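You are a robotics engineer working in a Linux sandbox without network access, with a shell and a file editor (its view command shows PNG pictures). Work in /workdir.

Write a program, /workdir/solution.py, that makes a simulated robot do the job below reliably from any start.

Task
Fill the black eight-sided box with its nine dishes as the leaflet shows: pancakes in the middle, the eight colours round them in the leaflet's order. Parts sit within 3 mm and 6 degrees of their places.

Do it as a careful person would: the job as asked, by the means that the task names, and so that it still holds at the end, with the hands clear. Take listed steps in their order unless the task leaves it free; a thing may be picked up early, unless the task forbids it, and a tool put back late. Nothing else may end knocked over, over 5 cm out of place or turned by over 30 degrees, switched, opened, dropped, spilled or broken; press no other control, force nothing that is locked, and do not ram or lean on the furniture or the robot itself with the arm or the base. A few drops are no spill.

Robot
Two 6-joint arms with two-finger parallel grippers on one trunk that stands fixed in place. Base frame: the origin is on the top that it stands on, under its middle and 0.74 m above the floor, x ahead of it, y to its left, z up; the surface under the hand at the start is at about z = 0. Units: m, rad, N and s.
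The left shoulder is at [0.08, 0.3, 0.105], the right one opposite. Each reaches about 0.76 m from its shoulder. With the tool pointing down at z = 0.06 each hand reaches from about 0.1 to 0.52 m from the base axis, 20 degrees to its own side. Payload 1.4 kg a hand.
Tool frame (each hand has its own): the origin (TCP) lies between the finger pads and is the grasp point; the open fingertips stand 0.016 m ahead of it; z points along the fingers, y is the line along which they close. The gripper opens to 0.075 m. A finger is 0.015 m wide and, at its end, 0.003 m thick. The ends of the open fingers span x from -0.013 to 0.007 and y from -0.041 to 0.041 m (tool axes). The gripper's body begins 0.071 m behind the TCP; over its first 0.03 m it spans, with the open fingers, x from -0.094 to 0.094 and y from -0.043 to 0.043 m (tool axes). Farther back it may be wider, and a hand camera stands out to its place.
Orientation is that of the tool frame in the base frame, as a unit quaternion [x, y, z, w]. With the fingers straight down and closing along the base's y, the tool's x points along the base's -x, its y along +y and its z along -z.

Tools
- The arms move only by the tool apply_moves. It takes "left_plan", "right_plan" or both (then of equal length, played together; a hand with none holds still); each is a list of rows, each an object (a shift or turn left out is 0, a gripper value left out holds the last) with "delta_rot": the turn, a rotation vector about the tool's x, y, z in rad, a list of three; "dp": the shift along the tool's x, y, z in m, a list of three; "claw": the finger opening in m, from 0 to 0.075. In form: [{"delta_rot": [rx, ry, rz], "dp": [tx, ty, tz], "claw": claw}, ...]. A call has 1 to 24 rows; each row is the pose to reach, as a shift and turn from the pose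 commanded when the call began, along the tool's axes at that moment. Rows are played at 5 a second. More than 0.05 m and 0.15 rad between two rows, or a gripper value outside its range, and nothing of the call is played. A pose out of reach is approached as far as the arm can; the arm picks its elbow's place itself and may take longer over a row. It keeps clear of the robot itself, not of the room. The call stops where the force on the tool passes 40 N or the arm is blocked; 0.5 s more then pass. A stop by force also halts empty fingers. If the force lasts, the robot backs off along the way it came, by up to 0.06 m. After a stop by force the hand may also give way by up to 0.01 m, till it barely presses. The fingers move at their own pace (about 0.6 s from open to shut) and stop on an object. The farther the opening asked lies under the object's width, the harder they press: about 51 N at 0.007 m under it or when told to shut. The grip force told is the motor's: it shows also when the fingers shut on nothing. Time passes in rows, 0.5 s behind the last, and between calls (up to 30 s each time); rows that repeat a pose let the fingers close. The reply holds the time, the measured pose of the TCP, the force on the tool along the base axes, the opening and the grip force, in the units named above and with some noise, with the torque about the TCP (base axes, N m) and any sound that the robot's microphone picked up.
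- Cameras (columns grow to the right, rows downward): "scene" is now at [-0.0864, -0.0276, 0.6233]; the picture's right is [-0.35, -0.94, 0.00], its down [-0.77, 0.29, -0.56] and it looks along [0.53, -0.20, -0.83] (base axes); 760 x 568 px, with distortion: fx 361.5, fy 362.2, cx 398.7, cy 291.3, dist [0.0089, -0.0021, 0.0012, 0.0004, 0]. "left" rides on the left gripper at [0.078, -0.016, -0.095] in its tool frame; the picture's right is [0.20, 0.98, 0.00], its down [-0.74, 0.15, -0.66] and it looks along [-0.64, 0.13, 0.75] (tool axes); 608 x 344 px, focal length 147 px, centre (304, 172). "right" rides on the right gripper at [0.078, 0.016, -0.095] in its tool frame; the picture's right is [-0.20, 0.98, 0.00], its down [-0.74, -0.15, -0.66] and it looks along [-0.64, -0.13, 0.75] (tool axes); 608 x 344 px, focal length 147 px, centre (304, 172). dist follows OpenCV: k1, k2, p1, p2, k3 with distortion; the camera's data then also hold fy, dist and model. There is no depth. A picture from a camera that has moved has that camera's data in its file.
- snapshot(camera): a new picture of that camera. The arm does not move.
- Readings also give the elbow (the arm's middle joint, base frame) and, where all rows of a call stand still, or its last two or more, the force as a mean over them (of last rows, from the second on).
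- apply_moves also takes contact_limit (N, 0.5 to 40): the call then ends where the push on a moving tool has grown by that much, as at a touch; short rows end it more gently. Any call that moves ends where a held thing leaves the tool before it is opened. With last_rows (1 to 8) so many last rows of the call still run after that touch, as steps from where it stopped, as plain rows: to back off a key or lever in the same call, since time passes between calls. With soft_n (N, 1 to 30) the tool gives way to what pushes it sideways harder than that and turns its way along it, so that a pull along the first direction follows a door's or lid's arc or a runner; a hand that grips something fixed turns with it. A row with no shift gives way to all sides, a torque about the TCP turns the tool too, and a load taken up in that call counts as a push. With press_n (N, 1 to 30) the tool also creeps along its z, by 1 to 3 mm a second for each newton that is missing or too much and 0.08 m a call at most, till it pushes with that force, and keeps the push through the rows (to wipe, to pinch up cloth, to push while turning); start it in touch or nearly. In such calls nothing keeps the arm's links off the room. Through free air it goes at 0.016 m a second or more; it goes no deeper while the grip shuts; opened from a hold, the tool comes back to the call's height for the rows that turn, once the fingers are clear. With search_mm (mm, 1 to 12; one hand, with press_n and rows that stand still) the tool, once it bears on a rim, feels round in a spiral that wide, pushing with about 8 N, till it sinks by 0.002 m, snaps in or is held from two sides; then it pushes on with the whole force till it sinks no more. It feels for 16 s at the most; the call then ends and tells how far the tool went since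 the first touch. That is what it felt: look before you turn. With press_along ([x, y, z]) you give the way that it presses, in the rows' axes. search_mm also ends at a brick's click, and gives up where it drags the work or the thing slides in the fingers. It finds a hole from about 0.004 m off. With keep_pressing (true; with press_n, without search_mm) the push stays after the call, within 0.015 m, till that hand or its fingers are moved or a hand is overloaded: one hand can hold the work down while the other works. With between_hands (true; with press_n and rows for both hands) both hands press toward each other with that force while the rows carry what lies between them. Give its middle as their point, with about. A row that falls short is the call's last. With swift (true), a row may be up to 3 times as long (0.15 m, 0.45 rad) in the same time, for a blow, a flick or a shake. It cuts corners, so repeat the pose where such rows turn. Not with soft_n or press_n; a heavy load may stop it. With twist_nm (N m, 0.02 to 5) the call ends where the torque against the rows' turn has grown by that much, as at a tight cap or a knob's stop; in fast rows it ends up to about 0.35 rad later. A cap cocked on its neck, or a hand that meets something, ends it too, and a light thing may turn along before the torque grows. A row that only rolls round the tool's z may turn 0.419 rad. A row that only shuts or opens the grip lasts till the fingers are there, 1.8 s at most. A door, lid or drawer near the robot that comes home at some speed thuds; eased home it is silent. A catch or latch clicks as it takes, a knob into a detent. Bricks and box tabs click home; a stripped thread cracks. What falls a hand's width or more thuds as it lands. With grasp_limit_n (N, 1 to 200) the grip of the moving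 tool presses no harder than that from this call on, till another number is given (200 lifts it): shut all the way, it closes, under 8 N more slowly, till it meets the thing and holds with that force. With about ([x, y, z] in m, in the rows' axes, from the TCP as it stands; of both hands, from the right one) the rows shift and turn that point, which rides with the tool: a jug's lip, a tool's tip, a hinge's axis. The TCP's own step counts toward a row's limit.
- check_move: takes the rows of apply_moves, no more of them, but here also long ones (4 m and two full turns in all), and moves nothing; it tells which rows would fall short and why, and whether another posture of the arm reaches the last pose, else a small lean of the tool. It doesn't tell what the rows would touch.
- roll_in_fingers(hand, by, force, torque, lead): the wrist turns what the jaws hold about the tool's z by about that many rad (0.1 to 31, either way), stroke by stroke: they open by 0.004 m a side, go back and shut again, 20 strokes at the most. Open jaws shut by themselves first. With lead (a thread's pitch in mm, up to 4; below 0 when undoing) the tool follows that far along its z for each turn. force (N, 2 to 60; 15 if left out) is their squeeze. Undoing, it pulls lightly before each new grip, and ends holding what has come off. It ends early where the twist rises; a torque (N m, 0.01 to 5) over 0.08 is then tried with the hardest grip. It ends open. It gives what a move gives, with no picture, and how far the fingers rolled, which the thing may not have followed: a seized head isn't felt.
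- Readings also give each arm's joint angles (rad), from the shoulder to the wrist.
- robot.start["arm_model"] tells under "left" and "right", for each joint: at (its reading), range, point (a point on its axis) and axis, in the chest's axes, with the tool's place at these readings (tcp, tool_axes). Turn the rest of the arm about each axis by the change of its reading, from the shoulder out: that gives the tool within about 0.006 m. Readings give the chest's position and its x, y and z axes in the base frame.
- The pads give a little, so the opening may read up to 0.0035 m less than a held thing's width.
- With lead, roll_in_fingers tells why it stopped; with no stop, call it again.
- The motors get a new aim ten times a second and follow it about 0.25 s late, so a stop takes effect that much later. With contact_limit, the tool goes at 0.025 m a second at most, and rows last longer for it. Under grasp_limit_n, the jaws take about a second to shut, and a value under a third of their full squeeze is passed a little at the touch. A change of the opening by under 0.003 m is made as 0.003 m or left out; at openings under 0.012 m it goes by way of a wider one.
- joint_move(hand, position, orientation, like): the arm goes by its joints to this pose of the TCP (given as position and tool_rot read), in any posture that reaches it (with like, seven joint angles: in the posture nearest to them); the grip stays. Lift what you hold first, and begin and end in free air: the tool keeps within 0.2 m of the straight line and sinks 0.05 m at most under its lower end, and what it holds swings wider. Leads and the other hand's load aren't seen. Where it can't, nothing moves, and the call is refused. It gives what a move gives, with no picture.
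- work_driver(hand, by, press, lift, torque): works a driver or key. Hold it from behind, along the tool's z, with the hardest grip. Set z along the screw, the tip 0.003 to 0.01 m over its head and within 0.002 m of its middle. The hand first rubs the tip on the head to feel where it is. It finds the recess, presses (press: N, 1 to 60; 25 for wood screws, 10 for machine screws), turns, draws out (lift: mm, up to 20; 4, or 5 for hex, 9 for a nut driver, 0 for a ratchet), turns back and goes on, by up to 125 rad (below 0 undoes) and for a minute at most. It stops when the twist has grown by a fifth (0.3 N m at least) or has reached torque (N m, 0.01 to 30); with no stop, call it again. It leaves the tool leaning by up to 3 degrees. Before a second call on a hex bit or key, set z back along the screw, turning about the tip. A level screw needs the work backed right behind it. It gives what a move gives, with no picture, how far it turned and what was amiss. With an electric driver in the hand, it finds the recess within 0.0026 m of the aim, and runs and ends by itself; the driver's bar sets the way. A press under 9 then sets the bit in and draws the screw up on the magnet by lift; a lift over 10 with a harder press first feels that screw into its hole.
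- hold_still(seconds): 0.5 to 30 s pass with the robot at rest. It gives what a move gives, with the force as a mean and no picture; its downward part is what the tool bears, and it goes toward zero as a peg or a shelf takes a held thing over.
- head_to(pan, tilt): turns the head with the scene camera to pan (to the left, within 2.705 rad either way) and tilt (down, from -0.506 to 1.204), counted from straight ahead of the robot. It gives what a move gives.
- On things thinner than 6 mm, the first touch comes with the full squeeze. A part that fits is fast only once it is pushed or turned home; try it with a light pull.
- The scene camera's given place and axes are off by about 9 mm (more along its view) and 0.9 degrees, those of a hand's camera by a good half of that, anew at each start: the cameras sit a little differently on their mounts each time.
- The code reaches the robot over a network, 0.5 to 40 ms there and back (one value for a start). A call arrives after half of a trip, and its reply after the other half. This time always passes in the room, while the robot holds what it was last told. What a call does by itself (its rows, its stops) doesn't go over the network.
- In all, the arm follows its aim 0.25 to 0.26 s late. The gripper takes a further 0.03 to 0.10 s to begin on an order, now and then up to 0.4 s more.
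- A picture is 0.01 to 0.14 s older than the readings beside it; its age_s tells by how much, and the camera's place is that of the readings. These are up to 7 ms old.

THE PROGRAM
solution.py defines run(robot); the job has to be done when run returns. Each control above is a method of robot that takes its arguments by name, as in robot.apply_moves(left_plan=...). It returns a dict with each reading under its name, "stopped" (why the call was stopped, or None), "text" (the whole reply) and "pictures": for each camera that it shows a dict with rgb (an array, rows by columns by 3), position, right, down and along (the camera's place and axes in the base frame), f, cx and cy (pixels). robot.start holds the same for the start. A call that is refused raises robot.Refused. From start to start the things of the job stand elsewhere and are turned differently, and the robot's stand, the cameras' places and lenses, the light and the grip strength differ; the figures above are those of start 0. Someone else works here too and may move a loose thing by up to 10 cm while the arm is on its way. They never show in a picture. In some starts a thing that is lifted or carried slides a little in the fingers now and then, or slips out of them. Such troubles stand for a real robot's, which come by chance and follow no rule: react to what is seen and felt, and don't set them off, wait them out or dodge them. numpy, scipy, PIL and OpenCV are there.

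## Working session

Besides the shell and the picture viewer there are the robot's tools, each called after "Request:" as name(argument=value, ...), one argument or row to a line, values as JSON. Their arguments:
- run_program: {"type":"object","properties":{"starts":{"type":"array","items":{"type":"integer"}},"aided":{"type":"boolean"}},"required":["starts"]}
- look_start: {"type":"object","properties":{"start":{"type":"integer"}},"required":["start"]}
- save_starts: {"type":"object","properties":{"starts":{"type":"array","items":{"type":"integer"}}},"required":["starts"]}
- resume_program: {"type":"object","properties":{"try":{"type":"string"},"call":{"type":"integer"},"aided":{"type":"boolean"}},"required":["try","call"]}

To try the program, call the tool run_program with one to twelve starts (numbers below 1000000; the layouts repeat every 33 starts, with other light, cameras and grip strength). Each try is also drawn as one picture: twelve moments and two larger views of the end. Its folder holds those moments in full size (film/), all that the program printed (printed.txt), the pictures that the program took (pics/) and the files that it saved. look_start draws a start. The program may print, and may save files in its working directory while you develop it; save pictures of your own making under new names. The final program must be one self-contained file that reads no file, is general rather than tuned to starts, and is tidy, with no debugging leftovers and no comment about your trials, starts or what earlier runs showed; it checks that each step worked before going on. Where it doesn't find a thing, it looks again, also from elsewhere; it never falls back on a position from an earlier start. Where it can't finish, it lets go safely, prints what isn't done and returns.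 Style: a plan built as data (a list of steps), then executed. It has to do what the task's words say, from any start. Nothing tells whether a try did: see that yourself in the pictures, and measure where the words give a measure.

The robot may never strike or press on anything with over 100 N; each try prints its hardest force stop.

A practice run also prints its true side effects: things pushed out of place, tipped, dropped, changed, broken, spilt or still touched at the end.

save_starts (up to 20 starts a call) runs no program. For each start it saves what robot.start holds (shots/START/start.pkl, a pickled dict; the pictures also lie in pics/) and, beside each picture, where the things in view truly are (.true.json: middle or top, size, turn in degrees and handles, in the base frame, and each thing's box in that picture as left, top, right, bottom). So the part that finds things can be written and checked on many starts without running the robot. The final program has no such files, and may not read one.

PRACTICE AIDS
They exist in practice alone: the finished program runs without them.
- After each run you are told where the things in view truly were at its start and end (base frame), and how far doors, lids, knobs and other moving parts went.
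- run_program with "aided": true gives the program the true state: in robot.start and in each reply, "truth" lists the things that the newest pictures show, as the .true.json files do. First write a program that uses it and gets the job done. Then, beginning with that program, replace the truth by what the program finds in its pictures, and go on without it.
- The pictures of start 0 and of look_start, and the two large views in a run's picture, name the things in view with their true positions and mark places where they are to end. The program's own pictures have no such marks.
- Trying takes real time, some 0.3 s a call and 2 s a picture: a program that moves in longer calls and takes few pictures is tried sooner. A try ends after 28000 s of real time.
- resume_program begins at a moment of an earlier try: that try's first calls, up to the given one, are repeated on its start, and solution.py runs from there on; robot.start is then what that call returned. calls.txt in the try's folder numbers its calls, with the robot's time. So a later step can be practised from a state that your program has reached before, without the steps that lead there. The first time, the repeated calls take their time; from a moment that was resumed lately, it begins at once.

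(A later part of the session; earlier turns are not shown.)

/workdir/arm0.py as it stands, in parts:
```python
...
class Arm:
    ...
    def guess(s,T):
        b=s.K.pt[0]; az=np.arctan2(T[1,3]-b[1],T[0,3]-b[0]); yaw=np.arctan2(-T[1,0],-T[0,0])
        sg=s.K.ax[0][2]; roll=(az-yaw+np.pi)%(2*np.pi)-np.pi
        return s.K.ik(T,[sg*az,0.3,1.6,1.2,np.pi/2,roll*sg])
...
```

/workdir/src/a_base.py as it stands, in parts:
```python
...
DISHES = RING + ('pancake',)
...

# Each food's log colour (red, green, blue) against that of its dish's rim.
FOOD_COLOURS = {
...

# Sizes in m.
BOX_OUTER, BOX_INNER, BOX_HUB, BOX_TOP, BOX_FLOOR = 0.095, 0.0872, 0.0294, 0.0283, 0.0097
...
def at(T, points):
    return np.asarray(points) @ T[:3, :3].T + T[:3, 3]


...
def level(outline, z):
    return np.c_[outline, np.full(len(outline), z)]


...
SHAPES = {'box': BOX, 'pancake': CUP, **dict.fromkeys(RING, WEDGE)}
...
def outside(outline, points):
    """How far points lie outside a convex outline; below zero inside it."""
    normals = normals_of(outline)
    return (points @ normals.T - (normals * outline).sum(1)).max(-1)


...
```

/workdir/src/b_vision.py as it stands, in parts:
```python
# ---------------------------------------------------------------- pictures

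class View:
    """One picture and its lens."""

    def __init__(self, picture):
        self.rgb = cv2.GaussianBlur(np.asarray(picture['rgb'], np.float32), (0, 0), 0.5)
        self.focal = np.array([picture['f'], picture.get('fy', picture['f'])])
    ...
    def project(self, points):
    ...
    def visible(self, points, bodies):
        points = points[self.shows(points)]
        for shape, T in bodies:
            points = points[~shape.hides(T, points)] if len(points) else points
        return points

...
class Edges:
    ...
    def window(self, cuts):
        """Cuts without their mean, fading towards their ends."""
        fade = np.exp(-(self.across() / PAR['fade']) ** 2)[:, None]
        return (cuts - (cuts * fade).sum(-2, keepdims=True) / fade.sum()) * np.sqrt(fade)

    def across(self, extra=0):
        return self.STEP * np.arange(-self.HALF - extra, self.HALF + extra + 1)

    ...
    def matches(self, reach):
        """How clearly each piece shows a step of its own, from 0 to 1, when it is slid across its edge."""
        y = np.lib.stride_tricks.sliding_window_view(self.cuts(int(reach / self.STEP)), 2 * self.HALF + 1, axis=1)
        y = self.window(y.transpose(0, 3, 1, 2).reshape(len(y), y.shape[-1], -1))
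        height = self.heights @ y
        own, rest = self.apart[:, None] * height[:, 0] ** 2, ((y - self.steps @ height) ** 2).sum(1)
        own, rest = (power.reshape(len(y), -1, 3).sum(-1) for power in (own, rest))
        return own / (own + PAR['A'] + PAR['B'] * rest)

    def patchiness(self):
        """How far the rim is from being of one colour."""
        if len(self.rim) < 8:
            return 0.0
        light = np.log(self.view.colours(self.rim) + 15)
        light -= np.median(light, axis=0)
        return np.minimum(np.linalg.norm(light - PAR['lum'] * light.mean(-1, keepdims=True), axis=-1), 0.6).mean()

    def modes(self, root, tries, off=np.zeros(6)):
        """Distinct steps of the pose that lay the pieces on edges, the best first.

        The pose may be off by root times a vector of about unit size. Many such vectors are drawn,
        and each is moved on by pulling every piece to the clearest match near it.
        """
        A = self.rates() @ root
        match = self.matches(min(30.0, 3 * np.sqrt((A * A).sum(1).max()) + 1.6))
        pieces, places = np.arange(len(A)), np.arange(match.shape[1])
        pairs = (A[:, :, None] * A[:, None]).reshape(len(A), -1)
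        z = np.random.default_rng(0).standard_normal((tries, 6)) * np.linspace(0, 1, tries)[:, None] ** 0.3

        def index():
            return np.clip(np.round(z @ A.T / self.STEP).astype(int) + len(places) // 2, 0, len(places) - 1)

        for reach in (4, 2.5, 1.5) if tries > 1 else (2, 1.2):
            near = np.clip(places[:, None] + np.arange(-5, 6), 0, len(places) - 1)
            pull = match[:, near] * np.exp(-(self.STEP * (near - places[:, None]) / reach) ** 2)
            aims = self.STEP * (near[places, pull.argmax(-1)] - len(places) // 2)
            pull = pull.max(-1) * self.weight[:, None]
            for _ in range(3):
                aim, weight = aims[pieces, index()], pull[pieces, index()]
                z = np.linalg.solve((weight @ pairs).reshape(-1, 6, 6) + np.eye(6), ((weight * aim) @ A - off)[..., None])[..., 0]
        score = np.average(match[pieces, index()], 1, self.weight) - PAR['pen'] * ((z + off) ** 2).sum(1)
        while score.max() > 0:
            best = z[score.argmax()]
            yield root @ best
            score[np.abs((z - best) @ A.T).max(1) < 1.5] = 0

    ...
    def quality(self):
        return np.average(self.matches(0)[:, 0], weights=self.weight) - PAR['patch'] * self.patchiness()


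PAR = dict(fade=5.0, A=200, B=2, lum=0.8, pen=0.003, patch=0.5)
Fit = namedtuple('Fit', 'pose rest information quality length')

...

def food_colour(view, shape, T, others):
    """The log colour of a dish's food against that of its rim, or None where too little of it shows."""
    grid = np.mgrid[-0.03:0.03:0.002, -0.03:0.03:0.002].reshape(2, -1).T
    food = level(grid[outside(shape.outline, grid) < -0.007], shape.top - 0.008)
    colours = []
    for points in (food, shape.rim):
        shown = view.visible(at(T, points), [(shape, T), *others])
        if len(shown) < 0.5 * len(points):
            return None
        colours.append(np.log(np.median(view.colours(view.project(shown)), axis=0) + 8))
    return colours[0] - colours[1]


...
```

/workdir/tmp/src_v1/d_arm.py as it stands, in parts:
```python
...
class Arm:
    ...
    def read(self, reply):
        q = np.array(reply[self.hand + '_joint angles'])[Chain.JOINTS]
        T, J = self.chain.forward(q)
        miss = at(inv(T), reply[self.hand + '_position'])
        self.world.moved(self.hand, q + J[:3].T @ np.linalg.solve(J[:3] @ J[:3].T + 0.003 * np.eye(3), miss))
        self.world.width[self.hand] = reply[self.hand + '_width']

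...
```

```bash
cd /workdir && cp -r src tmp/src_v2 && python3 - <<'E'
import re
def sub(f,a,b,n=1):
    s=open(f).read(); assert s.count(a)>=1,(f,a); assert n==0 or s.count(a)==n,(f,a,s.count(a)); open(f,'w').write(s.replace(a,b))
def between(f,a,b,new):
    s=open(f).read(); i=s.index(a); j=s.index(b,i) if b else len(s); open(f,'w').write(s[:i]+new+s[j:])
A,B,C,D,E=['src/'+n+'.py' for n in 'a_base b_vision c_world d_arm e_job'.split()]
between(A,"# Each food's log colour","# Sizes in m.",'''# Each food's log colour (red, green, blue) against that of its dish's rim: in shade, and in glare.
FOOD_COLOURS = {
    'carrot': ((-0.07, -0.76, -1.47), (0.10, -0.37, -0.72)),
    'cucumber': ((-0.74, -0.55, -1.03), (-0.28, -0.12, -0.53)),
    'beef': ((-0.73, -1.17, -1.33), (-0.42, -0.78, -0.87)),
    'egg yolk': ((0.12, -0.17, -1.61), (0.21, -0.01, -0.67)),
    'red cabbage': ((-0.92, -1.41, -0.81), (-0.52, -0.93, -0.34)),
    'radish': ((-0.09, -0.18, -0.14), (0.41, 0.32, 0.38)),
    'red pepper': ((-0.10, -1.43, -1.48), (0.03, -0.90, -0.84)),
    'black mushroom': ((-1.58, -1.67, -1.63), (-0.70, -0.75, -0.67)),
    'pancake': ((-0.27, -0.43, -0.56), (0.23, 0.08, -0.03)),
}

''')
sub(B,"self.across() / PAR['fade']","self.across() / 5")
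sub(B,"own + PAR['A'] + PAR['B'] * rest","own + 200 + 2 * rest")
sub(B,"PAR['lum'] * light","0.8 * light")
sub(B,"PAR['pen']","STRAY_COST",2)
sub(B,"PAR['patch']","0.5")
sub(B,"PAR = dict(fade=5.0, A=200, B=2, lum=0.8, pen=0.003, patch=0.5)\n","")
sub(B,"# ---------------------------------------------------------------- pictures\n\n","# ---------------------------------------------------------------- pictures\n\n# What a fit's quality loses per squared standard deviation from the guess.\nSTRAY_COST = 0.003\n\n\n")
between(B,"def food_colour(",None,'''def food_misses(view, shape, T, others):
    """How unlike each dish's colours are those at this pose in the camera's frame; None if they are hidden."""
    grid = np.mgrid[-0.03:0.03:0.002, -0.03:0.03:0.002].reshape(2, -1).T
    colours = []
    for points in (level(grid[outside(shape.outline, grid) < -0.007], shape.top - 0.008), shape.rim):
        shown = view.visible(at(T, points), [(shape, T), *others])
        if len(shown) < 0.5 * len(points):
            return None
        colours.append(np.log(np.median(view.colours(view.project(shown)), axis=0) + 8))
    food, rim = colours
    misses = dict.fromkeys(DISHES, 1.0)
    for name in DISHES:
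        if SHAPES[name] is shape and rim[1] - rim[0] > -0.05:
            tones = np.linspace(*FOOD_COLOURS[name], 20) - (food - rim)
            misses[name] = np.linalg.norm(tones - 0.65 * tones.mean(1, keepdims=True), axis=1).min()
    return misses


def may_be(name, misses, margin):
    """Whether a dish's colours are like this one's, and within a margin of the likest."""
    return misses[name] < min(0.3, min(misses.values())) + margin


''')
E
python3 - <<'E'
import pickle,numpy as np
d=pickle.load(open('/workdir/tmp/col1.pkl','rb'));print(type(d),len(d),d[0] if isinstance(d,list) else list(d)[:3])
d=pickle.load(open('/workdir/tmp/col2.pkl','rb'));print(type(d),len(d),d[0] if isinstance(d,list) else list(d)[:3])
E
cat tmp/t28.py tmp/t18.py
```

```text
<class 'list'> 1006 ('runs/008_start0', 6, 'right', 'radish', np.float64(0.33221044525717874), array([[172.34363 , 180.896   , 169.77678 ],
       [175.74176 , 182.09914 , 171.21289 ],
       [177.99152 , 182.67284 , 171.98195 ],
       [179.0884  , 182.83228 , 172.4632  ],
       [172.03397 , 178.81357 , 168.4146  ],
       [174.06525 , 179.3356  , 168.62262 ],
       [176.13882 , 180.08841 , 169.39395 ],
       [178.92181 , 182.0786  , 171.95056 ],
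       [163.0091  , 173.2453  , 162.20232 ],
       [170.63684 , 178.45949 , 166.88625 ],
       [172.82495 , 178.51297 , 167.2685  ],
       [174.57393 , 178.51955 , 167.75052 ],
       [177.05722 , 180.50783 , 170.3559  ],
       [177.77145 , 181.21155 , 171.113   ],
       [169.35585 , 179.3438  , 167.24606 ],
       [173.08759 , 179.97325 , 168.12065 ],
       [174.16483 , 179.1693  , 167.83293 ],
       [174.781   , 178.50038 , 167.61871 ],
       [177.44862 , 180.95581 , 170.46033 ],
       [178.15552 , 181.6095  , 171.26695 ],
       [167.3465  , 178.52728 , 166.79642 ],
       [173.53867 , 182.01874 , 170.53392 ],
       [174.14377 , 180.36438 , 169.5792  ],
       [173.46597 , 178.59518 , 168.02328 ],
       [172.34778 , 176.78267 , 166.32904 ],
       [175.73271 , 179.71603 , 169.43478 ],
       [177.44318 , 181.038   , 170.97658 ],
       [174.71042 , 178.03255 , 168.25351 ],
       [169.98369 , 179.8809  , 169.07896 ],
       [173.80797 , 181.48734 , 170.94946 ],
       [172.75793 , 178.86792 , 168.39047 ],
       [171.28824 , 176.07593 , 166.24336 ],
       [169.61282 , 173.15018 , 164.29216 ],
       [173.21172 , 176.55353 , 167.75786 ],
       [175.48935 , 178.77972 , 169.96468 ],
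       [173.65717 , 177.0253  , 168.16254 ],
       [165.34386 , 176.22379 , 165.44771 ],
       [170.59863 , 178.80986 , 168.65732 ],
       [173.24214 , 179.17683 , 169.4958  ],
       [171.78035 , 176.59659 , 166.71135 ],
       [169.59195 , 173.55844 , 163.69713 ],
       [166.66338 , 170.01093 , 160.22636 ],
       [168.20981 , 171.71277 , 162.04497 ],
       [170.03723 , 173.7279  , 164.33089 ],
       [170.19647 , 173.99115 , 165.73865 ],
       [163.74815 , 172.61221 , 162.1196  ],
       [167.10641 , 173.61452 , 163.79892 ],
       [168.39021 , 173.01082 , 163.70839 ],
       [167.06845 , 170.94833 , 161.57266 ],
       [164.0338  , 167.62268 , 158.08714 ],
       [159.46167 , 163.20428 , 153.38773 ],
       [160.99548 , 164.56624 , 154.84482 ],
       [163.7395  , 167.02623 , 157.55374 ],
       [165.24338 , 168.55225 , 160.17966 ],
       [161.81274 , 165.32503 , 157.6131  ],
       [162.34778 , 170.16423 , 159.73468 ],
       [164.98164 , 171.0177  , 160.98003 ],
       [165.93127 , 170.62544 , 160.96695 ],
       [165.13559 , 169.37714 , 159.70157 ],
       [163.2411  , 167.37468 , 157.64874 ],
       [159.9684  , 164.44757 , 154.6482  ],
       [160.69017 , 164.96666 , 155.61913 ],
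       [162.7566  , 166.64662 , 157.99886 ],
       [163.34145 , 166.8106  , 158.19714 ],
       [160.32199 , 163.5047  , 154.91483 ],
       [158.36359 , 167.43163 , 157.96893 ],
       [161.61612 , 168.1907  , 158.47798 ],
       [163.31903 , 168.49948 , 158.84438 ],
       [164.42087 , 168.89827 , 159.38272 ],
       [164.36206 , 168.91124 , 159.42897 ],
       [163.72624 , 168.42496 , 158.91937 ],
       [162.25012 , 167.10077 , 157.43953 ],
       [161.9508  , 166.48698 , 157.06651 ],
       [162.21814 , 166.20465 , 157.2221  ],
       [162.48825 , 166.0395  , 157.17549 ],
       [161.68738 , 164.91115 , 156.16318 ],
       [152.49446 , 156.1225  , 147.62611 ],
       [158.86435 , 166.83438 , 158.11519 ],
       [159.4956  , 165.01352 , 155.91745 ],
       [160.81708 , 165.28755 , 155.82448 ],
       [162.44412 , 166.61444 , 156.70944 ],
       [162.6568  , 167.20691 , 157.46146 ],
       [162.43773 , 167.35231 , 157.84364 ],
       [160.99477 , 166.1186  , 156.84547 ],
       [160.5057  , 165.16927 , 156.17987 ],
       [160.63225 , 164.26042 , 155.58069 ],
       [161.65317 , 164.84322 , 156.77998 ],
       [162.54662 , 165.52464 , 158.19402 ],
       [157.94287 , 161.17801 , 154.24774 ],
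       [153.83253 , 163.95253 , 155.42487 ],
       [157.57384 , 165.06134 , 156.21945 ],
       [158.3634  , 163.96521 , 154.51807 ],
       [159.43713 , 164.00618 , 154.11555 ],
       [160.59325 , 164.83282 , 154.7623  ],
       [161.15231 , 165.51482 , 156.03629 ],
       [161.26495 , 165.74544 , 156.94188 ],
       [159.87296 , 164.29561 , 156.10019 ],
       [159.32379 , 163.27385 , 155.58888 ],
       [159.73686 , 162.79309 , 155.56166 ],
       [161.238   , 163.96806 , 157.11679 ],
       [163.1825  , 165.78975 , 159.27808 ],
       [160.03673 , 163.33443 , 156.70856 ],
       [154.79431 , 163.55345 , 155.25519 ],
       [157.8321  , 164.46736 , 155.37103 ],
       [158.15778 , 163.71188 , 154.14563 ],
       [158.34512 , 163.28224 , 153.75612 ],
       [158.44655 , 163.2396  , 154.12833 ],
       [159.50832 , 164.0938  , 155.3598  ],
       [160.64113 , 164.96587 , 156.549   ],
       [159.92642 , 163.813   , 155.80548 ],
       [159.7801  , 163.48541 , 155.71545 ],
       [160.44296 , 164.50716 , 156.69673 ],
       [161.63986 , 165.65628 , 158.1684  ],
       [163.09174 , 166.81555 , 159.85617 ],
       [160.7858  , 164.99834 , 158.09926 ],
       [157.01027 , 161.77948 , 154.9065  ],
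       [152.25032 , 160.09271 , 151.24884 ],
       [154.75691 , 160.96394 , 151.41406 ],
       [155.44446 , 160.62482 , 151.93198 ],
       [155.83803 , 160.35637 , 152.40218 ],
       [155.53366 , 159.93457 , 152.46277 ],
       [157.08813 , 161.08144 , 153.47348 ],
       [159.1606  , 162.65555 , 154.71951 ],
       [159.3813  , 162.4442  , 154.51016 ],
       [159.78273 , 162.78659 , 154.79243 ],
       [160.45087 , 164.09607 , 155.98434 ],
       [160.7701  , 164.66508 , 156.81937 ],
       [160.74667 , 164.71124 , 157.4108  ],
       [158.86226 , 163.41083 , 156.31609 ],
       [156.48906 , 161.78082 , 154.79793 ],
       [144.38287 , 153.1557  , 144.03629 ],
       [147.78557 , 154.39474 , 145.7563  ],
       [149.9512  , 155.20757 , 146.86743 ],
       [151.02872 , 155.4668  , 148.09816 ],
       [151.52937 , 155.35495 , 148.66806 ],
       [151.3146  , 154.72736 , 148.2161  ],
       [152.96632 , 155.99747 , 149.0457  ],
       [155.78717 , 158.48134 , 150.7034  ],
       [156.11508 , 158.60461 , 150.8242  ],
       [156.3613  , 158.83531 , 151.05618 ],
       [157.06195 , 160.1905  , 152.09013 ],
       [157.63145 , 161.01625 , 152.93628 ],
       [158.20819 , 161.4433  , 153.71921 ],
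       [156.20651 , 159.96852 , 152.36694 ],
       [153.11237 , 157.67497 , 150.10332 ],
       [128.66527 , 134.04065 , 126.51835 ],
       [148.2135  , 156.23672 , 146.69333 ],
       [150.24533 , 156.3423  , 147.6389  ],
       [150.98776 , 156.16132 , 148.48149 ],
       [150.06995 , 154.93582 , 147.66942 ],
       [149.14766 , 153.68565 , 146.6834  ],
       [149.03136 , 152.86514 , 145.7911  ],
       [151.0578  , 154.50732 , 146.79765 ],
       [154.38007 , 157.65067 , 148.98273 ],
       [155.10248 , 158.06717 , 149.7589  ],
       [155.27182 , 158.03122 , 150.24329 ],
       [156.01253 , 159.33069 , 151.42416 ],
       [157.22772 , 160.72968 , 152.85883 ],
       [159.26846 , 162.3898  , 154.72125 ],
       [158.59206 , 161.8577  , 154.1523  ],
       [156.24643 , 159.95093 , 152.04347 ],
       [131.145   , 135.82825 , 128.06401 ],
       [151.44911 , 162.7042  , 153.78368 ],
       [150.94748 , 159.41177 , 150.82245 ],
       [150.81558 , 157.1504  , 148.90894 ],
       [151.69012 , 156.82848 , 149.02893 ],
       [150.82864 , 155.58101 , 147.98206 ],
       [149.90453 , 154.45428 , 146.8522  ],
       [151.17404 , 155.4649  , 147.27481 ],
       [153.10628 , 157.10086 , 148.33951 ],
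       [155.81721 , 159.44331 , 150.22545 ],
       [156.30682 , 159.51115 , 150.772   ],
       [156.16537 , 159.01196 , 150.91025 ],
       [155.99294 , 159.44102 , 151.46979 ],
       [156.30489 , 160.15213 , 152.2728  ],
       [157.88336 , 161.81412 , 154.03635 ],
       [157.87744 , 161.95049 , 153.95383 ],
       [156.87375 , 161.05774 , 152.6055  ],
       [137.43588 , 142.10834 , 133.94156 ],
       [152.35985 , 164.4624  , 156.18437 ],
       [146.55319 , 155.90594 , 147.3314  ],
       [143.28217 , 150.16637 , 141.63527 ],
       [144.4135  , 149.28937 , 141.44684 ],
       [144.6794  , 148.74493 , 140.81638 ],
       [144.84233 , 148.708   , 140.3703  ],
       [147.38629 , 151.29842 , 142.18071 ],
       [149.75946 , 153.52582 , 144.01398 ],
       [151.64513 , 155.09016 , 145.77905 ],
       [151.345   , 154.42834 , 145.62683 ],
       [150.01666 , 152.73257 , 144.6006  ],
       [149.01053 , 152.42764 , 144.1971  ],
       [148.08089 , 152.18971 , 143.93079 ],
       [148.81792 , 153.6163  , 145.50395 ],
       [149.38087 , 154.5426  , 146.40486 ],
       [149.0442  , 154.3086  , 146.05624 ],
       [135.87701 , 141.24774 , 133.4969  ],
       [116.67083 , 122.11998 , 115.10687 ],
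       [149.37361 , 160.74106 , 152.72699 ],
       [142.47446 , 151.24097 , 142.72525 ],
       [137.96289 , 144.38806 , 135.5321  ],
       [140.09058 , 144.52582 , 136.19395 ],
       [140.8598  , 144.46085 , 135.95793 ],
       [140.8046  , 144.12622 , 135.05331 ],
       [142.88123 , 146.01144 , 136.62912 ],
       [144.56718 , 147.63872 , 138.13408 ],
       [145.38065 , 148.74356 , 139.53076 ],
       [144.39038 , 147.71075 , 139.176   ],
       [142.34657 , 145.453   , 137.84512 ],
       [140.78445 , 144.37187 , 136.87129 ],
       [139.61664 , 143.77542 , 136.2902  ],
       [140.0467  , 144.99345 , 137.28041 ],
       [140.40135 , 145.83667 , 138.14435 ],
       [140.95546 , 146.45178 , 139.1546  ],
       [133.21416 , 138.6404  , 131.94    ],
       [121.04849 , 126.36545 , 120.33322 ],
       [152.6942  , 166.3251  , 158.48546 ],
       [147.00397 , 157.31093 , 149.95361 ],
       [142.2442  , 150.18817 , 142.903   ],
       [139.13437 , 145.40001 , 138.01558 ],
       [141.41    , 146.58296 , 138.82167 ],
       [141.86943 , 146.42216 , 137.9989  ],
       [140.73753 , 145.12193 , 135.87907 ],
       [140.92757 , 145.09674 , 136.13191 ],
       [141.28085 , 145.21289 , 136.7269  ],
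       [142.5087  , 145.9559  , 137.95598 ],
       [142.02237 , 145.16972 , 137.96962 ],
       [140.25977 , 143.25833 , 137.07819 ],
       [139.17728 , 142.56735 , 136.30858 ],
       [138.21103 , 142.10413 , 135.528   ],
       [137.36948 , 142.06735 , 134.79765 ],
       [137.17151 , 142.37477 , 134.81094 ],
       [138.3825  , 143.5262  , 136.36807 ],
       [134.82755 , 139.88168 , 133.26994 ],
       [126.54057 , 131.50229 , 125.53332 ],
       [105.4673  , 111.11252 , 105.04927 ],
       [145.64917 , 158.32584 , 150.06328 ],
       [141.64459 , 151.80148 , 144.18726 ],
       [138.60603 , 147.10555 , 139.76497 ],
       [136.66267 , 143.91368 , 136.7398  ],
       [137.73175 , 144.51788 , 137.35696 ],
       [137.54459 , 143.89987 , 136.41112 ],
       [135.72537 , 141.65875 , 133.47313 ],
       [135.51306 , 140.99393 , 133.31776 ],
       [135.79361 , 140.76456 , 133.71024 ],
       [137.09288 , 141.3671  , 134.33147 ],
       [137.37836 , 141.13115 , 134.49637 ],
       [136.26959 , 139.7666  , 133.95103 ],
       [136.06836 , 139.86288 , 133.66917 ],
       [136.52441 , 140.63165 , 133.77003 ],
       [134.55746 , 139.67148 , 132.39491 ],
       [133.38243 , 139.25468 , 131.72269 ],
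       [134.6432  , 140.46149 , 133.23149 ],
       [132.78978 , 138.66733 , 131.67628 ],
       [127.040054, 133.1607  , 126.3354  ],
       [107.15503 , 113.88882 , 107.11911 ]], dtype=float32), array([[147.09877 , 162.30821 , 152.06169 ],
       [154.04797 , 168.04442 , 157.25931 ],
       [150.14464 , 165.09352 , 154.47885 ],
       [146.35156 , 161.93022 , 150.84111 ],
       [143.22266 , 159.17024 , 148.7901  ],
       [143.78831 , 157.72816 , 147.39008 ],
       [143.56203 , 158.5387  , 147.19424 ],
       [141.73062 , 156.93478 , 145.34637 ],
       [141.57921 , 155.883   , 143.97234 ],
       [142.20862 , 155.28146 , 143.55368 ],
       [146.20822 , 158.19238 , 147.61232 ],
       [151.40479 , 163.1851  , 153.91574 ],
       [156.20166 , 168.38681 , 159.42456 ],
       [159.76779 , 171.96863 , 162.36923 ],
       [162.00148 , 174.01006 , 163.64912 ],
       [159.60635 , 172.3052  , 161.34906 ],
       [153.21994 , 165.26773 , 155.41873 ],
       [145.9902  , 158.36185 , 148.6742  ],
       [139.84824 , 151.73555 , 142.08179 ],
       [134.97435 , 145.73271 , 136.08821 ],
       [129.23534 , 138.75513 , 129.09949 ],
       [121.060135, 128.72449 , 119.78705 ],
       [110.674644, 120.14548 , 111.27127 ],
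       [100.98989 , 110.43712 , 101.46717 ],
       [116.383804, 126.77671 , 118.22691 ],
       [124.948166, 135.83969 , 126.9771  ],
       [108.333115, 118.54091 , 111.18059 ],
       [101.44823 , 111.92945 , 103.23917 ],
       [122.005325, 132.97134 , 122.31986 ],
       [136.2642  , 148.0343  , 136.91833 ],
       [123.37691 , 135.79678 , 124.738365],
       [131.59717 , 142.48633 , 133.20056 ],
       [163.95172 , 174.60555 , 166.90446 ],
       [176.16342 , 186.38184 , 180.02583 ],
       [155.54242 , 164.9367  , 159.27238 ],
       [130.42386 , 137.53543 , 133.3025  ],
       [165.60146 , 171.87766 , 167.72688 ],
       [188.163   , 195.93324 , 192.1046  ],
       [165.60272 , 172.61383 , 168.99556 ],
       [145.91843 , 151.28123 , 147.66696 ],
       [161.7556  , 165.83507 , 160.95844 ],
       [156.62181 , 163.54155 , 157.32877 ],
       [156.23296 , 165.11456 , 157.73753 ],
       [169.86743 , 179.40015 , 171.42392 ],
       [179.82785 , 189.19263 , 180.53027 ],
       [170.86618 , 181.12083 , 171.90266 ],
       [155.33316 , 165.69489 , 155.39467 ],
       [142.23627 , 152.04749 , 141.66573 ],
       [146.63748 , 161.27481 , 149.13165 ],
       [150.98021 , 164.29349 , 153.84727 ],
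       [151.98093 , 162.87886 , 153.82423 ],
       [145.97368 , 159.23743 , 149.08469 ],
       [153.7298  , 167.98192 , 156.62968 ],
       [152.82355 , 166.4049  , 155.41736 ],
       [146.23071 , 159.41048 , 148.60483 ],
       [146.95357 , 159.54932 , 148.3349  ],
       [148.90201 , 160.90593 , 151.7858  ],
       [149.92665 , 162.54865 , 153.75021 ],
       [141.84726 , 154.17299 , 146.53299 ],
       [138.09717 , 150.73083 , 141.54277 ],
       [136.0422  , 148.47224 , 138.38223 ],
       [148.57187 , 163.72687 , 154.84416 ],
       [154.95764 , 171.70627 , 163.54437 ],
       [144.13564 , 161.72559 , 153.17496 ],
       [144.52122 , 162.54366 , 151.97768 ],
       [131.42047 , 149.3721  , 137.85913 ]], dtype=float32))
<class 'list'> 736 ('runs/008_start13', 6, 'right', 'pancake', np.float64(0.3798392923732226), array([[122.95053 , 126.02844 , 111.70532 ],
       [128.8332  , 130.57889 , 116.41832 ],
       [134.31494 , 135.71933 , 121.27142 ],
       [140.46591 , 142.8731  , 127.95682 ],
       [145.75249 , 148.64696 , 133.45546 ],
       [152.18175 , 155.80266 , 140.81888 ],
       [155.29297 , 159.53659 , 145.41524 ],
       [154.48999 , 159.25241 , 145.50824 ],
< truncated lines 329-357 >
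...03113 , 114.39355 ],
       [137.84265 , 136.58868 , 121.77204 ],
       [143.4587  , 146.34033 , 133.78134 ],
       [134.7939  , 131.90161 , 114.203255],
       [130.83986 , 126.49139 , 108.555145],
       [125.955956, 120.37347 , 101.73277 ],
       [116.88922 , 109.158226,  89.97594 ],
       [104.10525 ,  93.26544 ,  74.82204 ],
       [ 97.97179 ,  86.20119 ,  67.961136],
       [107.08542 ,  95.20796 ,  76.65224 ],
       [121.48442 , 110.600815,  91.95391 ],
       [129.17673 , 119.98335 , 100.249435],
       [134.41249 , 127.69528 , 106.15832 ],
       [134.02707 , 127.00981 , 106.5813  ],
       [132.71228 , 125.67536 , 106.51387 ],
       [130.33665 , 124.017494, 105.012924],
       [130.97397 , 125.36674 , 106.87592 ],
       [124.69685 , 119.531006, 102.69006 ],
       [122.80449 , 122.10623 , 107.94415 ],
       [142.37575 , 139.44023 , 119.169136],
       [139.32848 , 133.2179  , 113.513336],
       [135.06165 , 127.646835, 107.46177 ],
       [126.52331 , 117.94775 ,  99.02395 ],
       [119.1889  , 108.833435,  89.49655 ],
       [107.13208 ,  94.14574 ,  75.61795 ],
       [ 94.49527 ,  78.34433 ,  60.577034],
       [ 99.99121 ,  83.90794 ,  65.54031 ],
       [116.48755 , 101.97127 ,  83.16926 ],
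       [124.02551 , 111.83887 ,  91.966965],
       [131.40419 , 121.87297 ,  99.8508  ],
       [135.41972 , 126.47392 , 104.30563 ],
       [134.6097  , 125.2492  , 104.41862 ],
       [132.07771 , 123.664764, 103.69412 ],
       [131.83795 , 124.22632 , 104.48294 ],
       [123.22316 , 117.0042  ,  98.88823 ],
       [107.93322 , 104.53822 ,  88.51119 ],
       [137.5698  , 134.02731 , 112.8517  ],
       [142.3936  , 136.77837 , 114.83028 ],
       [139.98853 , 131.43912 , 109.669464],
       [130.52632 , 119.79639 ,  99.305916],
       [123.50143 , 111.582466,  91.8607  ],
       [119.244064, 107.19309 ,  88.440155],
       [109.796265,  95.41806 ,  77.064224],
       [ 98.27516 ,  80.80899 ,  63.157433],
       [ 96.64967 ,  77.64463 ,  59.95643 ],
       [105.10275 ,  87.16446 ,  68.88998 ],
       [115.61934 , 100.45129 ,  81.28779 ],
       [125.73474 , 113.47156 ,  92.25057 ],
       [133.0439  , 121.99794 ,  99.710815],
       [136.24207 , 125.65473 , 103.90642 ],
       [135.65588 , 125.88078 , 104.917915],
       [132.68027 , 123.97089 , 103.61314 ],
       [123.627045, 116.47833 ,  97.725555],
       [106.20982 , 101.43372 ,  84.57585 ],
       [137.24065 , 133.44386 , 112.75995 ],
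       [142.12628 , 136.20387 , 113.762886],
       [143.07143 , 134.98145 , 111.51033 ],
       [138.35017 , 127.66142 , 104.42815 ],
       [123.764175, 110.58445 ,  89.5947  ],
       [115.99135 , 101.434616,  81.634026],
       [113.88408 ,  99.58419 ,  80.86914 ],
       [111.04615 ,  96.17239 ,  78.072235],
       [104.833   ,  87.82998 ,  69.81102 ],
       [ 95.04426 ,  74.93241 ,  57.549088],
       [ 97.03071 ,  77.52609 ,  59.810112],
       [104.134056,  86.454414,  68.00509 ],
       [114.8866  , 100.12006 ,  80.458824],
       [127.23548 , 114.61073 ,  92.9047  ],
       [135.31186 , 124.29608 , 102.56537 ],
       [136.9184  , 126.498085, 105.26611 ],
       [130.67984 , 121.79353 , 101.78973 ],
       [122.831955, 115.30116 ,  96.46713 ],
       [104.438774,  99.036835,  82.021255],
       [142.76817 , 140.66173 , 121.402   ],
       [146.33809 , 139.70264 , 118.00795 ],
       [145.70879 , 137.63495 , 114.55574 ],
       [145.27896 , 136.31723 , 111.255035],
       [137.82527 , 125.73221 , 102.02022 ],
       [118.182846, 103.24456 ,  81.83259 ],
       [112.12068 ,  96.294395,  76.42142 ],
       [109.07526 ,  93.174805,  74.526245],
       [111.182816,  95.32965 ,  77.22415 ],
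       [108.39475 ,  91.38847 ,  73.429756],
       [103.60299 ,  85.4848  ,  67.5337  ],
       [ 93.74903 ,  74.1153  ,  56.84499 ],
       [ 98.319626,  79.76506 ,  62.068134],
       [105.94876 ,  89.63635 ,  71.14731 ],
       [119.51499 , 106.28416 ,  86.35055 ],
       [131.52615 , 120.855446,  99.87097 ],
       [133.40677 , 123.880325, 103.338326],
       [127.52353 , 119.29976 ,  99.95915 ],
       [116.41524 , 109.57892 ,  91.455444],
       [ 96.27178 ,  91.524414,  74.78967 ],
       [139.3904  , 139.58125 , 122.54403 ],
       [146.37265 , 143.6155  , 123.33762 ],
       [149.84969 , 142.27954 , 119.80754 ],
       [148.77411 , 138.56586 , 115.54472 ],
       [146.99031 , 137.1334  , 111.88231 ],
       [140.20229 , 128.15407 , 103.62423 ],
       [127.20876 , 112.54833 ,  90.14819 ],
       [116.65985 , 100.83426 ,  80.254555],
       [111.58866 ,  94.969246,  76.056   ],
       [113.08725 ,  96.15871 ,  78.024414],
       [111.34931 ,  94.63733 ,  76.71849 ],
       [109.148315,  92.34024 ,  74.34684 ],
       [106.8011  ,  89.284164,  71.41182 ],
       [103.41338 ,  85.9305  ,  68.58446 ],
       [104.14952 ,  87.62718 ,  69.83243 ],
       [118.043335, 105.01189 ,  86.226074],
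       [128.59236 , 118.47931 ,  98.78022 ],
       [128.4859  , 120.58099 , 100.77141 ],
       [123.67137 , 117.18849 ,  98.35402 ],
       [107.18457 , 101.75458 ,  84.45178 ],
       [ 87.87822 ,  84.23578 ,  68.06165 ],
       [132.99599 , 133.7928  , 116.721306],
       [142.44365 , 139.81656 , 119.47403 ],
       [148.3346  , 141.16153 , 118.38534 ],
       [149.55302 , 138.5673  , 115.175354],
       [148.56857 , 137.40643 , 112.84489 ],
       [144.8613  , 133.66962 , 107.898575],
       [137.44107 , 123.96655 , 100.242065],
       [126.43542 , 111.33198 ,  89.70459 ],
       [122.63594 , 106.69704 ,  87.01318 ],
       [120.90233 , 104.08209 ,  85.73041 ],
       [109.79007 ,  93.38647 ,  75.25415 ],
       [110.22457 ,  94.39581 ,  76.78795 ],
       [118.857315, 103.417816,  85.38783 ],
       [116.87053 , 101.25559 ,  83.85289 ],
       [115.6516  , 100.99503 ,  82.92906 ],
       [122.52229 , 110.18789 ,  91.085045],
       [125.239334, 116.057976,  97.360245],
       [125.36596 , 118.90109 ,  99.79372 ],
       [115.300186, 110.56501 ,  92.485825],
       [ 98.1716  ,  94.65622 ,  77.99146 ],
       [ 81.368744,  79.16453 ,  63.748165],
       [122.81326 , 125.648735, 109.44972 ],
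       [133.309   , 131.65126 , 112.31108 ],
       [143.90405 , 137.47353 , 114.6002  ],
       [147.75314 , 137.97493 , 114.515366],
       [148.28741 , 137.51965 , 112.88933 ],
       [147.35403 , 136.52289 , 110.66315 ],
       [143.71373 , 131.967   , 106.460434],
       [138.19397 , 124.57655 , 101.983925],
       [134.1719  , 119.45607 ,  98.82399 ],
       [124.24835 , 109.07417 ,  89.6446  ],
       [110.750916,  95.56644 ,  76.64846 ],
       [110.871994,  96.50286 ,  77.91708 ],
       [124.25856 , 110.97269 ,  92.528534],
       [129.68623 , 116.541336,  98.6786  ],
       [125.64539 , 112.941696,  94.56883 ],
       [126.86298 , 116.00855 ,  96.842354],
       [125.08008 , 117.34995 ,  98.22122 ],
       [122.60651 , 117.2554  ,  98.69979 ],
       [107.01692 , 103.90076 ,  86.70572 ],
       [ 91.17326 ,  89.27429 ,  73.35472 ],
       [ 75.673195,  75.1381  ,  60.711914],
       [119.87747 , 120.46385 , 102.64211 ],
       [133.90067 , 129.10124 , 107.927055],
       [144.58578 , 136.01346 , 113.79706 ],
       [146.83524 , 137.32428 , 113.07153 ],
       [148.29684 , 138.76605 , 112.78425 ],
       [146.49414 , 136.30322 , 110.17059 ],
       [142.73344 , 130.92824 , 107.18233 ],
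       [139.98795 , 127.042114, 105.52717 ],
       [131.1316  , 117.95368 ,  97.102646],
       [113.9085  , 100.719505,  80.640305],
       [112.46305 , 100.04921 ,  80.38241 ],
       [124.09608 , 112.77187 ,  93.271774],
       [129.72816 , 119.649   , 100.89115 ],
       [132.63971 , 123.10303 , 104.35307 ],
       [126.99348 , 118.23087 ,  99.45395 ],
       [124.7602  , 118.96333 ,  99.75563 ],
       [113.12777 , 109.42445 ,  91.46397 ],
       [ 98.55403 ,  96.93565 ,  80.55431 ],
       [ 86.00262 ,  85.419685,  70.81962 ],
       [117.06752 , 116.10164 ,  97.76475 ],
       [131.88654 , 126.04501 , 106.36391 ],
       [141.4708  , 133.54327 , 111.938835],
       [146.96724 , 139.14389 , 113.9042  ],
       [146.27405 , 137.71342 , 112.08711 ],
       [143.59859 , 133.48164 , 109.446625],
       [139.72318 , 129.00114 , 106.90306 ],
       [133.50829 , 122.49237 , 101.17011 ],
       [122.17312 , 111.58391 ,  90.62651 ],
       [114.36939 , 104.42218 ,  84.025536],
       [118.52244 , 109.433   ,  89.61924 ],
       [126.98376 , 119.66505 , 100.462875],
       [125.453415, 119.394135, 100.84223 ],
       [121.53485 , 116.646355,  98.32372 ],
       [116.367485, 112.56099 ,  94.276436],
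       [101.92307 , 100.0204  ,  82.76996 ],
       [ 89.486664,  89.46908 ,  73.90689 ],
       [114.65987 , 113.14785 ,  95.78518 ],
       [128.6514  , 123.68168 , 104.85983 ],
       [137.156   , 131.09894 , 109.2901  ],
       [140.09094 , 133.33139 , 109.95123 ],
       [139.93143 , 132.35902 , 109.12486 ],
       [136.50882 , 128.50993 , 106.25889 ],
       [132.53004 , 124.09298 , 103.16546 ],
       [124.73982 , 116.88263 ,  95.905624],
       [116.50702 , 109.4002  ,  89.01589 ],
       [115.98038 , 109.826965,  90.87355 ],
       [120.0528  , 114.92856 ,  96.25444 ],
       [112.93344 , 109.95007 ,  92.22074 ],
       [110.18032 , 108.86285 ,  91.4256  ],
       [102.278244, 101.11943 ,  83.844696],
       [ 89.207756,  89.3573  ,  73.03419 ],
       [107.925514, 107.50243 ,  91.32971 ],
       [120.40707 , 117.09949 ,  99.207436],
       [129.15842 , 124.67508 , 103.94797 ],
       [129.60507 , 125.145325, 103.90619 ],
       [130.08638 , 124.93406 , 103.780556],
       [124.63997 , 119.567444,  99.156876],
       [121.36334 , 116.3649  ,  96.429535],
       [114.76633 , 111.36374 ,  92.05408 ],
       [112.27884 , 109.72151 ,  92.06987 ],
       [108.24299 , 106.28722 ,  89.04224 ],
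       [ 99.47872 ,  99.1208  ,  82.54419 ],
       [ 91.86029 ,  92.61234 ,  76.67167 ],
       [ 86.16382 ,  87.72488 ,  71.41785 ],
       [ 98.71706 ,  99.68608 ,  84.5508  ],
       [108.16605 , 107.58669 ,  90.43543 ],
       [115.427376, 114.238045,  95.54898 ],
       [116.506516, 115.01786 ,  95.826065],
       [112.645935, 111.25383 ,  92.21248 ],
       [111.17035 , 110.01651 ,  91.5372  ],
       [108.44515 , 108.28658 ,  90.88525 ],
       [105.264404, 106.49016 ,  89.70138 ],
       [ 99.06172 , 100.420654,  84.506004],
       [ 88.14786 ,  90.44635 ,  75.11155 ],
       [ 77.95794 ,  80.63551 ,  66.10029 ],
       [ 89.858696,  93.139175,  78.39621 ],
       [ 96.585495,  99.00138 ,  83.138885],
       [101.83958 , 103.74367 ,  87.40785 ],
       [ 99.68327 , 101.7716  ,  84.55649 ],
       [ 99.54236 , 102.32402 ,  85.02151 ],
       [ 99.070816, 102.419525,  86.509094],
       [ 99.85775 , 104.61375 ,  88.642006],
       [ 94.42288 ,  99.51649 ,  84.21687 ],
       [ 82.73032 ,  87.19539 ,  73.14318 ]], dtype=float32), array([[101.7333  , 109.948975, 101.66319 ],
       [ 88.19849 ,  94.52691 ,  88.496376],
       [ 87.161316,  92.418884,  85.053406],
       [104.50963 , 110.75785 , 101.629814],
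       [112.89089 , 120.24852 , 110.37371 ],
       [122.74988 , 130.40147 , 121.50993 ],
       [119.24706 , 125.5402  , 119.992386],
       [108.15226 , 114.60654 , 108.19111 ],
       [ 83.93421 ,  91.63905 ,  83.6631  ],
       [ 78.94755 ,  86.11169 ,  77.16173 ],
       [ 87.18825 ,  93.92393 ,  84.08293 ],
       [ 86.57663 ,  92.5508  ,  82.509155],
       [110.5357  , 117.3461  , 110.19332 ],
       [135.58015 , 143.73717 , 135.45743 ],
       [149.61002 , 158.64685 , 148.52415 ],
       [153.30174 , 162.9504  , 151.24399 ],
       [150.53076 , 160.79968 , 148.34775 ],
       [157.72093 , 166.07884 , 152.25806 ],
       [155.76509 , 164.55403 , 151.82494 ],
       [155.04778 , 163.39537 , 150.67325 ],
       [150.18141 , 157.46826 , 143.42615 ],
       [143.84946 , 151.21375 , 137.05878 ],
       [137.82257 , 143.59966 , 130.50522 ],
       [127.37285 , 134.8179  , 121.0425  ],
       [117.50516 , 121.502365, 107.1243  ],
       [121.00508 , 122.95578 , 108.58807 ],
       [130.09563 , 131.57294 , 115.424385],
       [125.628494, 127.580925, 109.19612 ],
       [121.2946  , 123.26645 , 104.45908 ],
       [129.97563 , 132.12766 , 115.16019 ],
       [126.20448 , 127.96762 , 111.72907 ],
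       [127.64156 , 130.11668 , 114.15833 ],
       [121.58266 , 127.60131 , 111.47634 ],
       [128.02142 , 135.55786 , 120.83238 ],
       [126.21645 , 134.35011 , 119.47513 ],
       [130.5517  , 137.30594 , 123.41022 ],
       [137.60002 , 140.43732 , 126.700165],
       [149.95335 , 147.8683  , 131.97423 ],
       [147.59177 , 149.5126  , 134.7857  ],
       [145.38037 , 148.10602 , 134.5711  ],
       [141.4804  , 144.06738 , 130.29744 ],
       [138.1979  , 140.5815  , 125.5943  ],
       [138.80058 , 140.73347 , 124.83194 ],
       [140.13869 , 140.18094 , 123.283134],
       [143.97278 , 140.19772 , 121.657364],
       [136.66023 , 135.1685  , 117.28392 ],
       [137.25316 , 135.36145 , 118.65174 ],
       [139.50037 , 139.14665 , 125.16926 ],
       [146.57156 , 148.28711 , 136.1328  ],
       [134.22563 , 137.44356 , 125.710495],
       [114.86643 , 120.62216 , 110.96779 ]], dtype=float32))
exec(open('/workdir/tmp/new.py').read())
D=sum((pickle.load(open(f,'rb')) for f in glob.glob('tmp/col[0-9].pkl')),[])
X=np.array([np.log(np.median(d[5],0)+8)-np.log(np.median(d[6],0)+8) for d in D]);N=np.array([d[3] for d in D])
for lw in (0.65,0.55):
    Wm=np.eye(3)-lw/3;S={}
    for n in DISHES:
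        x=X[N==n];m=np.median(x,0);u=np.linalg.svd((x-m)@Wm,full_matrices=False)[2][0];t=(x-m)@Wm@u
        dirn=np.linalg.lstsq(t[:,None],x-m,rcond=None)[0][0];a,b=np.percentile(t,[3,97]);S[n]=sorted([m+a*dirn,m+b*dirn],key=sum)
    def dist(x,n):
        seg=np.linspace(*S[n],12);return np.linalg.norm((x-seg)@Wm,axis=1).min()
    own=np.array([dist(x,n) for x,n in zip(X,N)]);oth=np.array([min([dist(x,k) for k in RING if k!=n]) if n!='pancake' else 9 for x,n in zip(X,N)])
    print(lw,'own',np.percentile(own,[50,95,99,100]),'margin',np.percentile(oth-own,[0,.3,1,3]))
    for i in np.nonzero(oth-own<0.03)[0]: print('  ',D[i][:5],X[i],own[i],oth[i])
for n in DISHES: print(repr(n)+':',tuple(tuple(float(round(v,2)) for v in e) for e in S[n]),',')
exec(open('/workdir/tmp/new.py').read())
TN={'box':'eight-sided lacquer box','left tray':'tray of five dishes','right tray':'tray of four dishes'}
for i in range(int(sys.argv[1]),36,2):
    s=pickle.load(open(f'shots/{i}/start.pkl','rb'));d=allthings(i);t0=time.time()
    w=World(s);w.search(View(s['pictures']['scene']),'scene');line='%2d %.1fs lost %s '%(i,time.time()-t0,[n for n in SHAPES if n in w.lost])
    for n in w.known():
        t=d.get(TN.get(n,n))
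        if t:
            T=w.where(n);e=np.hypot(*(T[:2,3]-t['centre'][:2]));a=np.degrees(wrap(yaw_of(T)-np.radians(t['yaw']+90*(SHAPES[n] is not TRAY)),SHAPES[n].period if SHAPES[n] is not TRAY else np.pi/2))
            if e>0.015 or abs(a)>4 or lean_of(T)>0.02: line+=' BAD %s %.0f %.0f %.1f'%(n,e*1e3,a,np.degrees(lean_of(T)))
    print(line)
```

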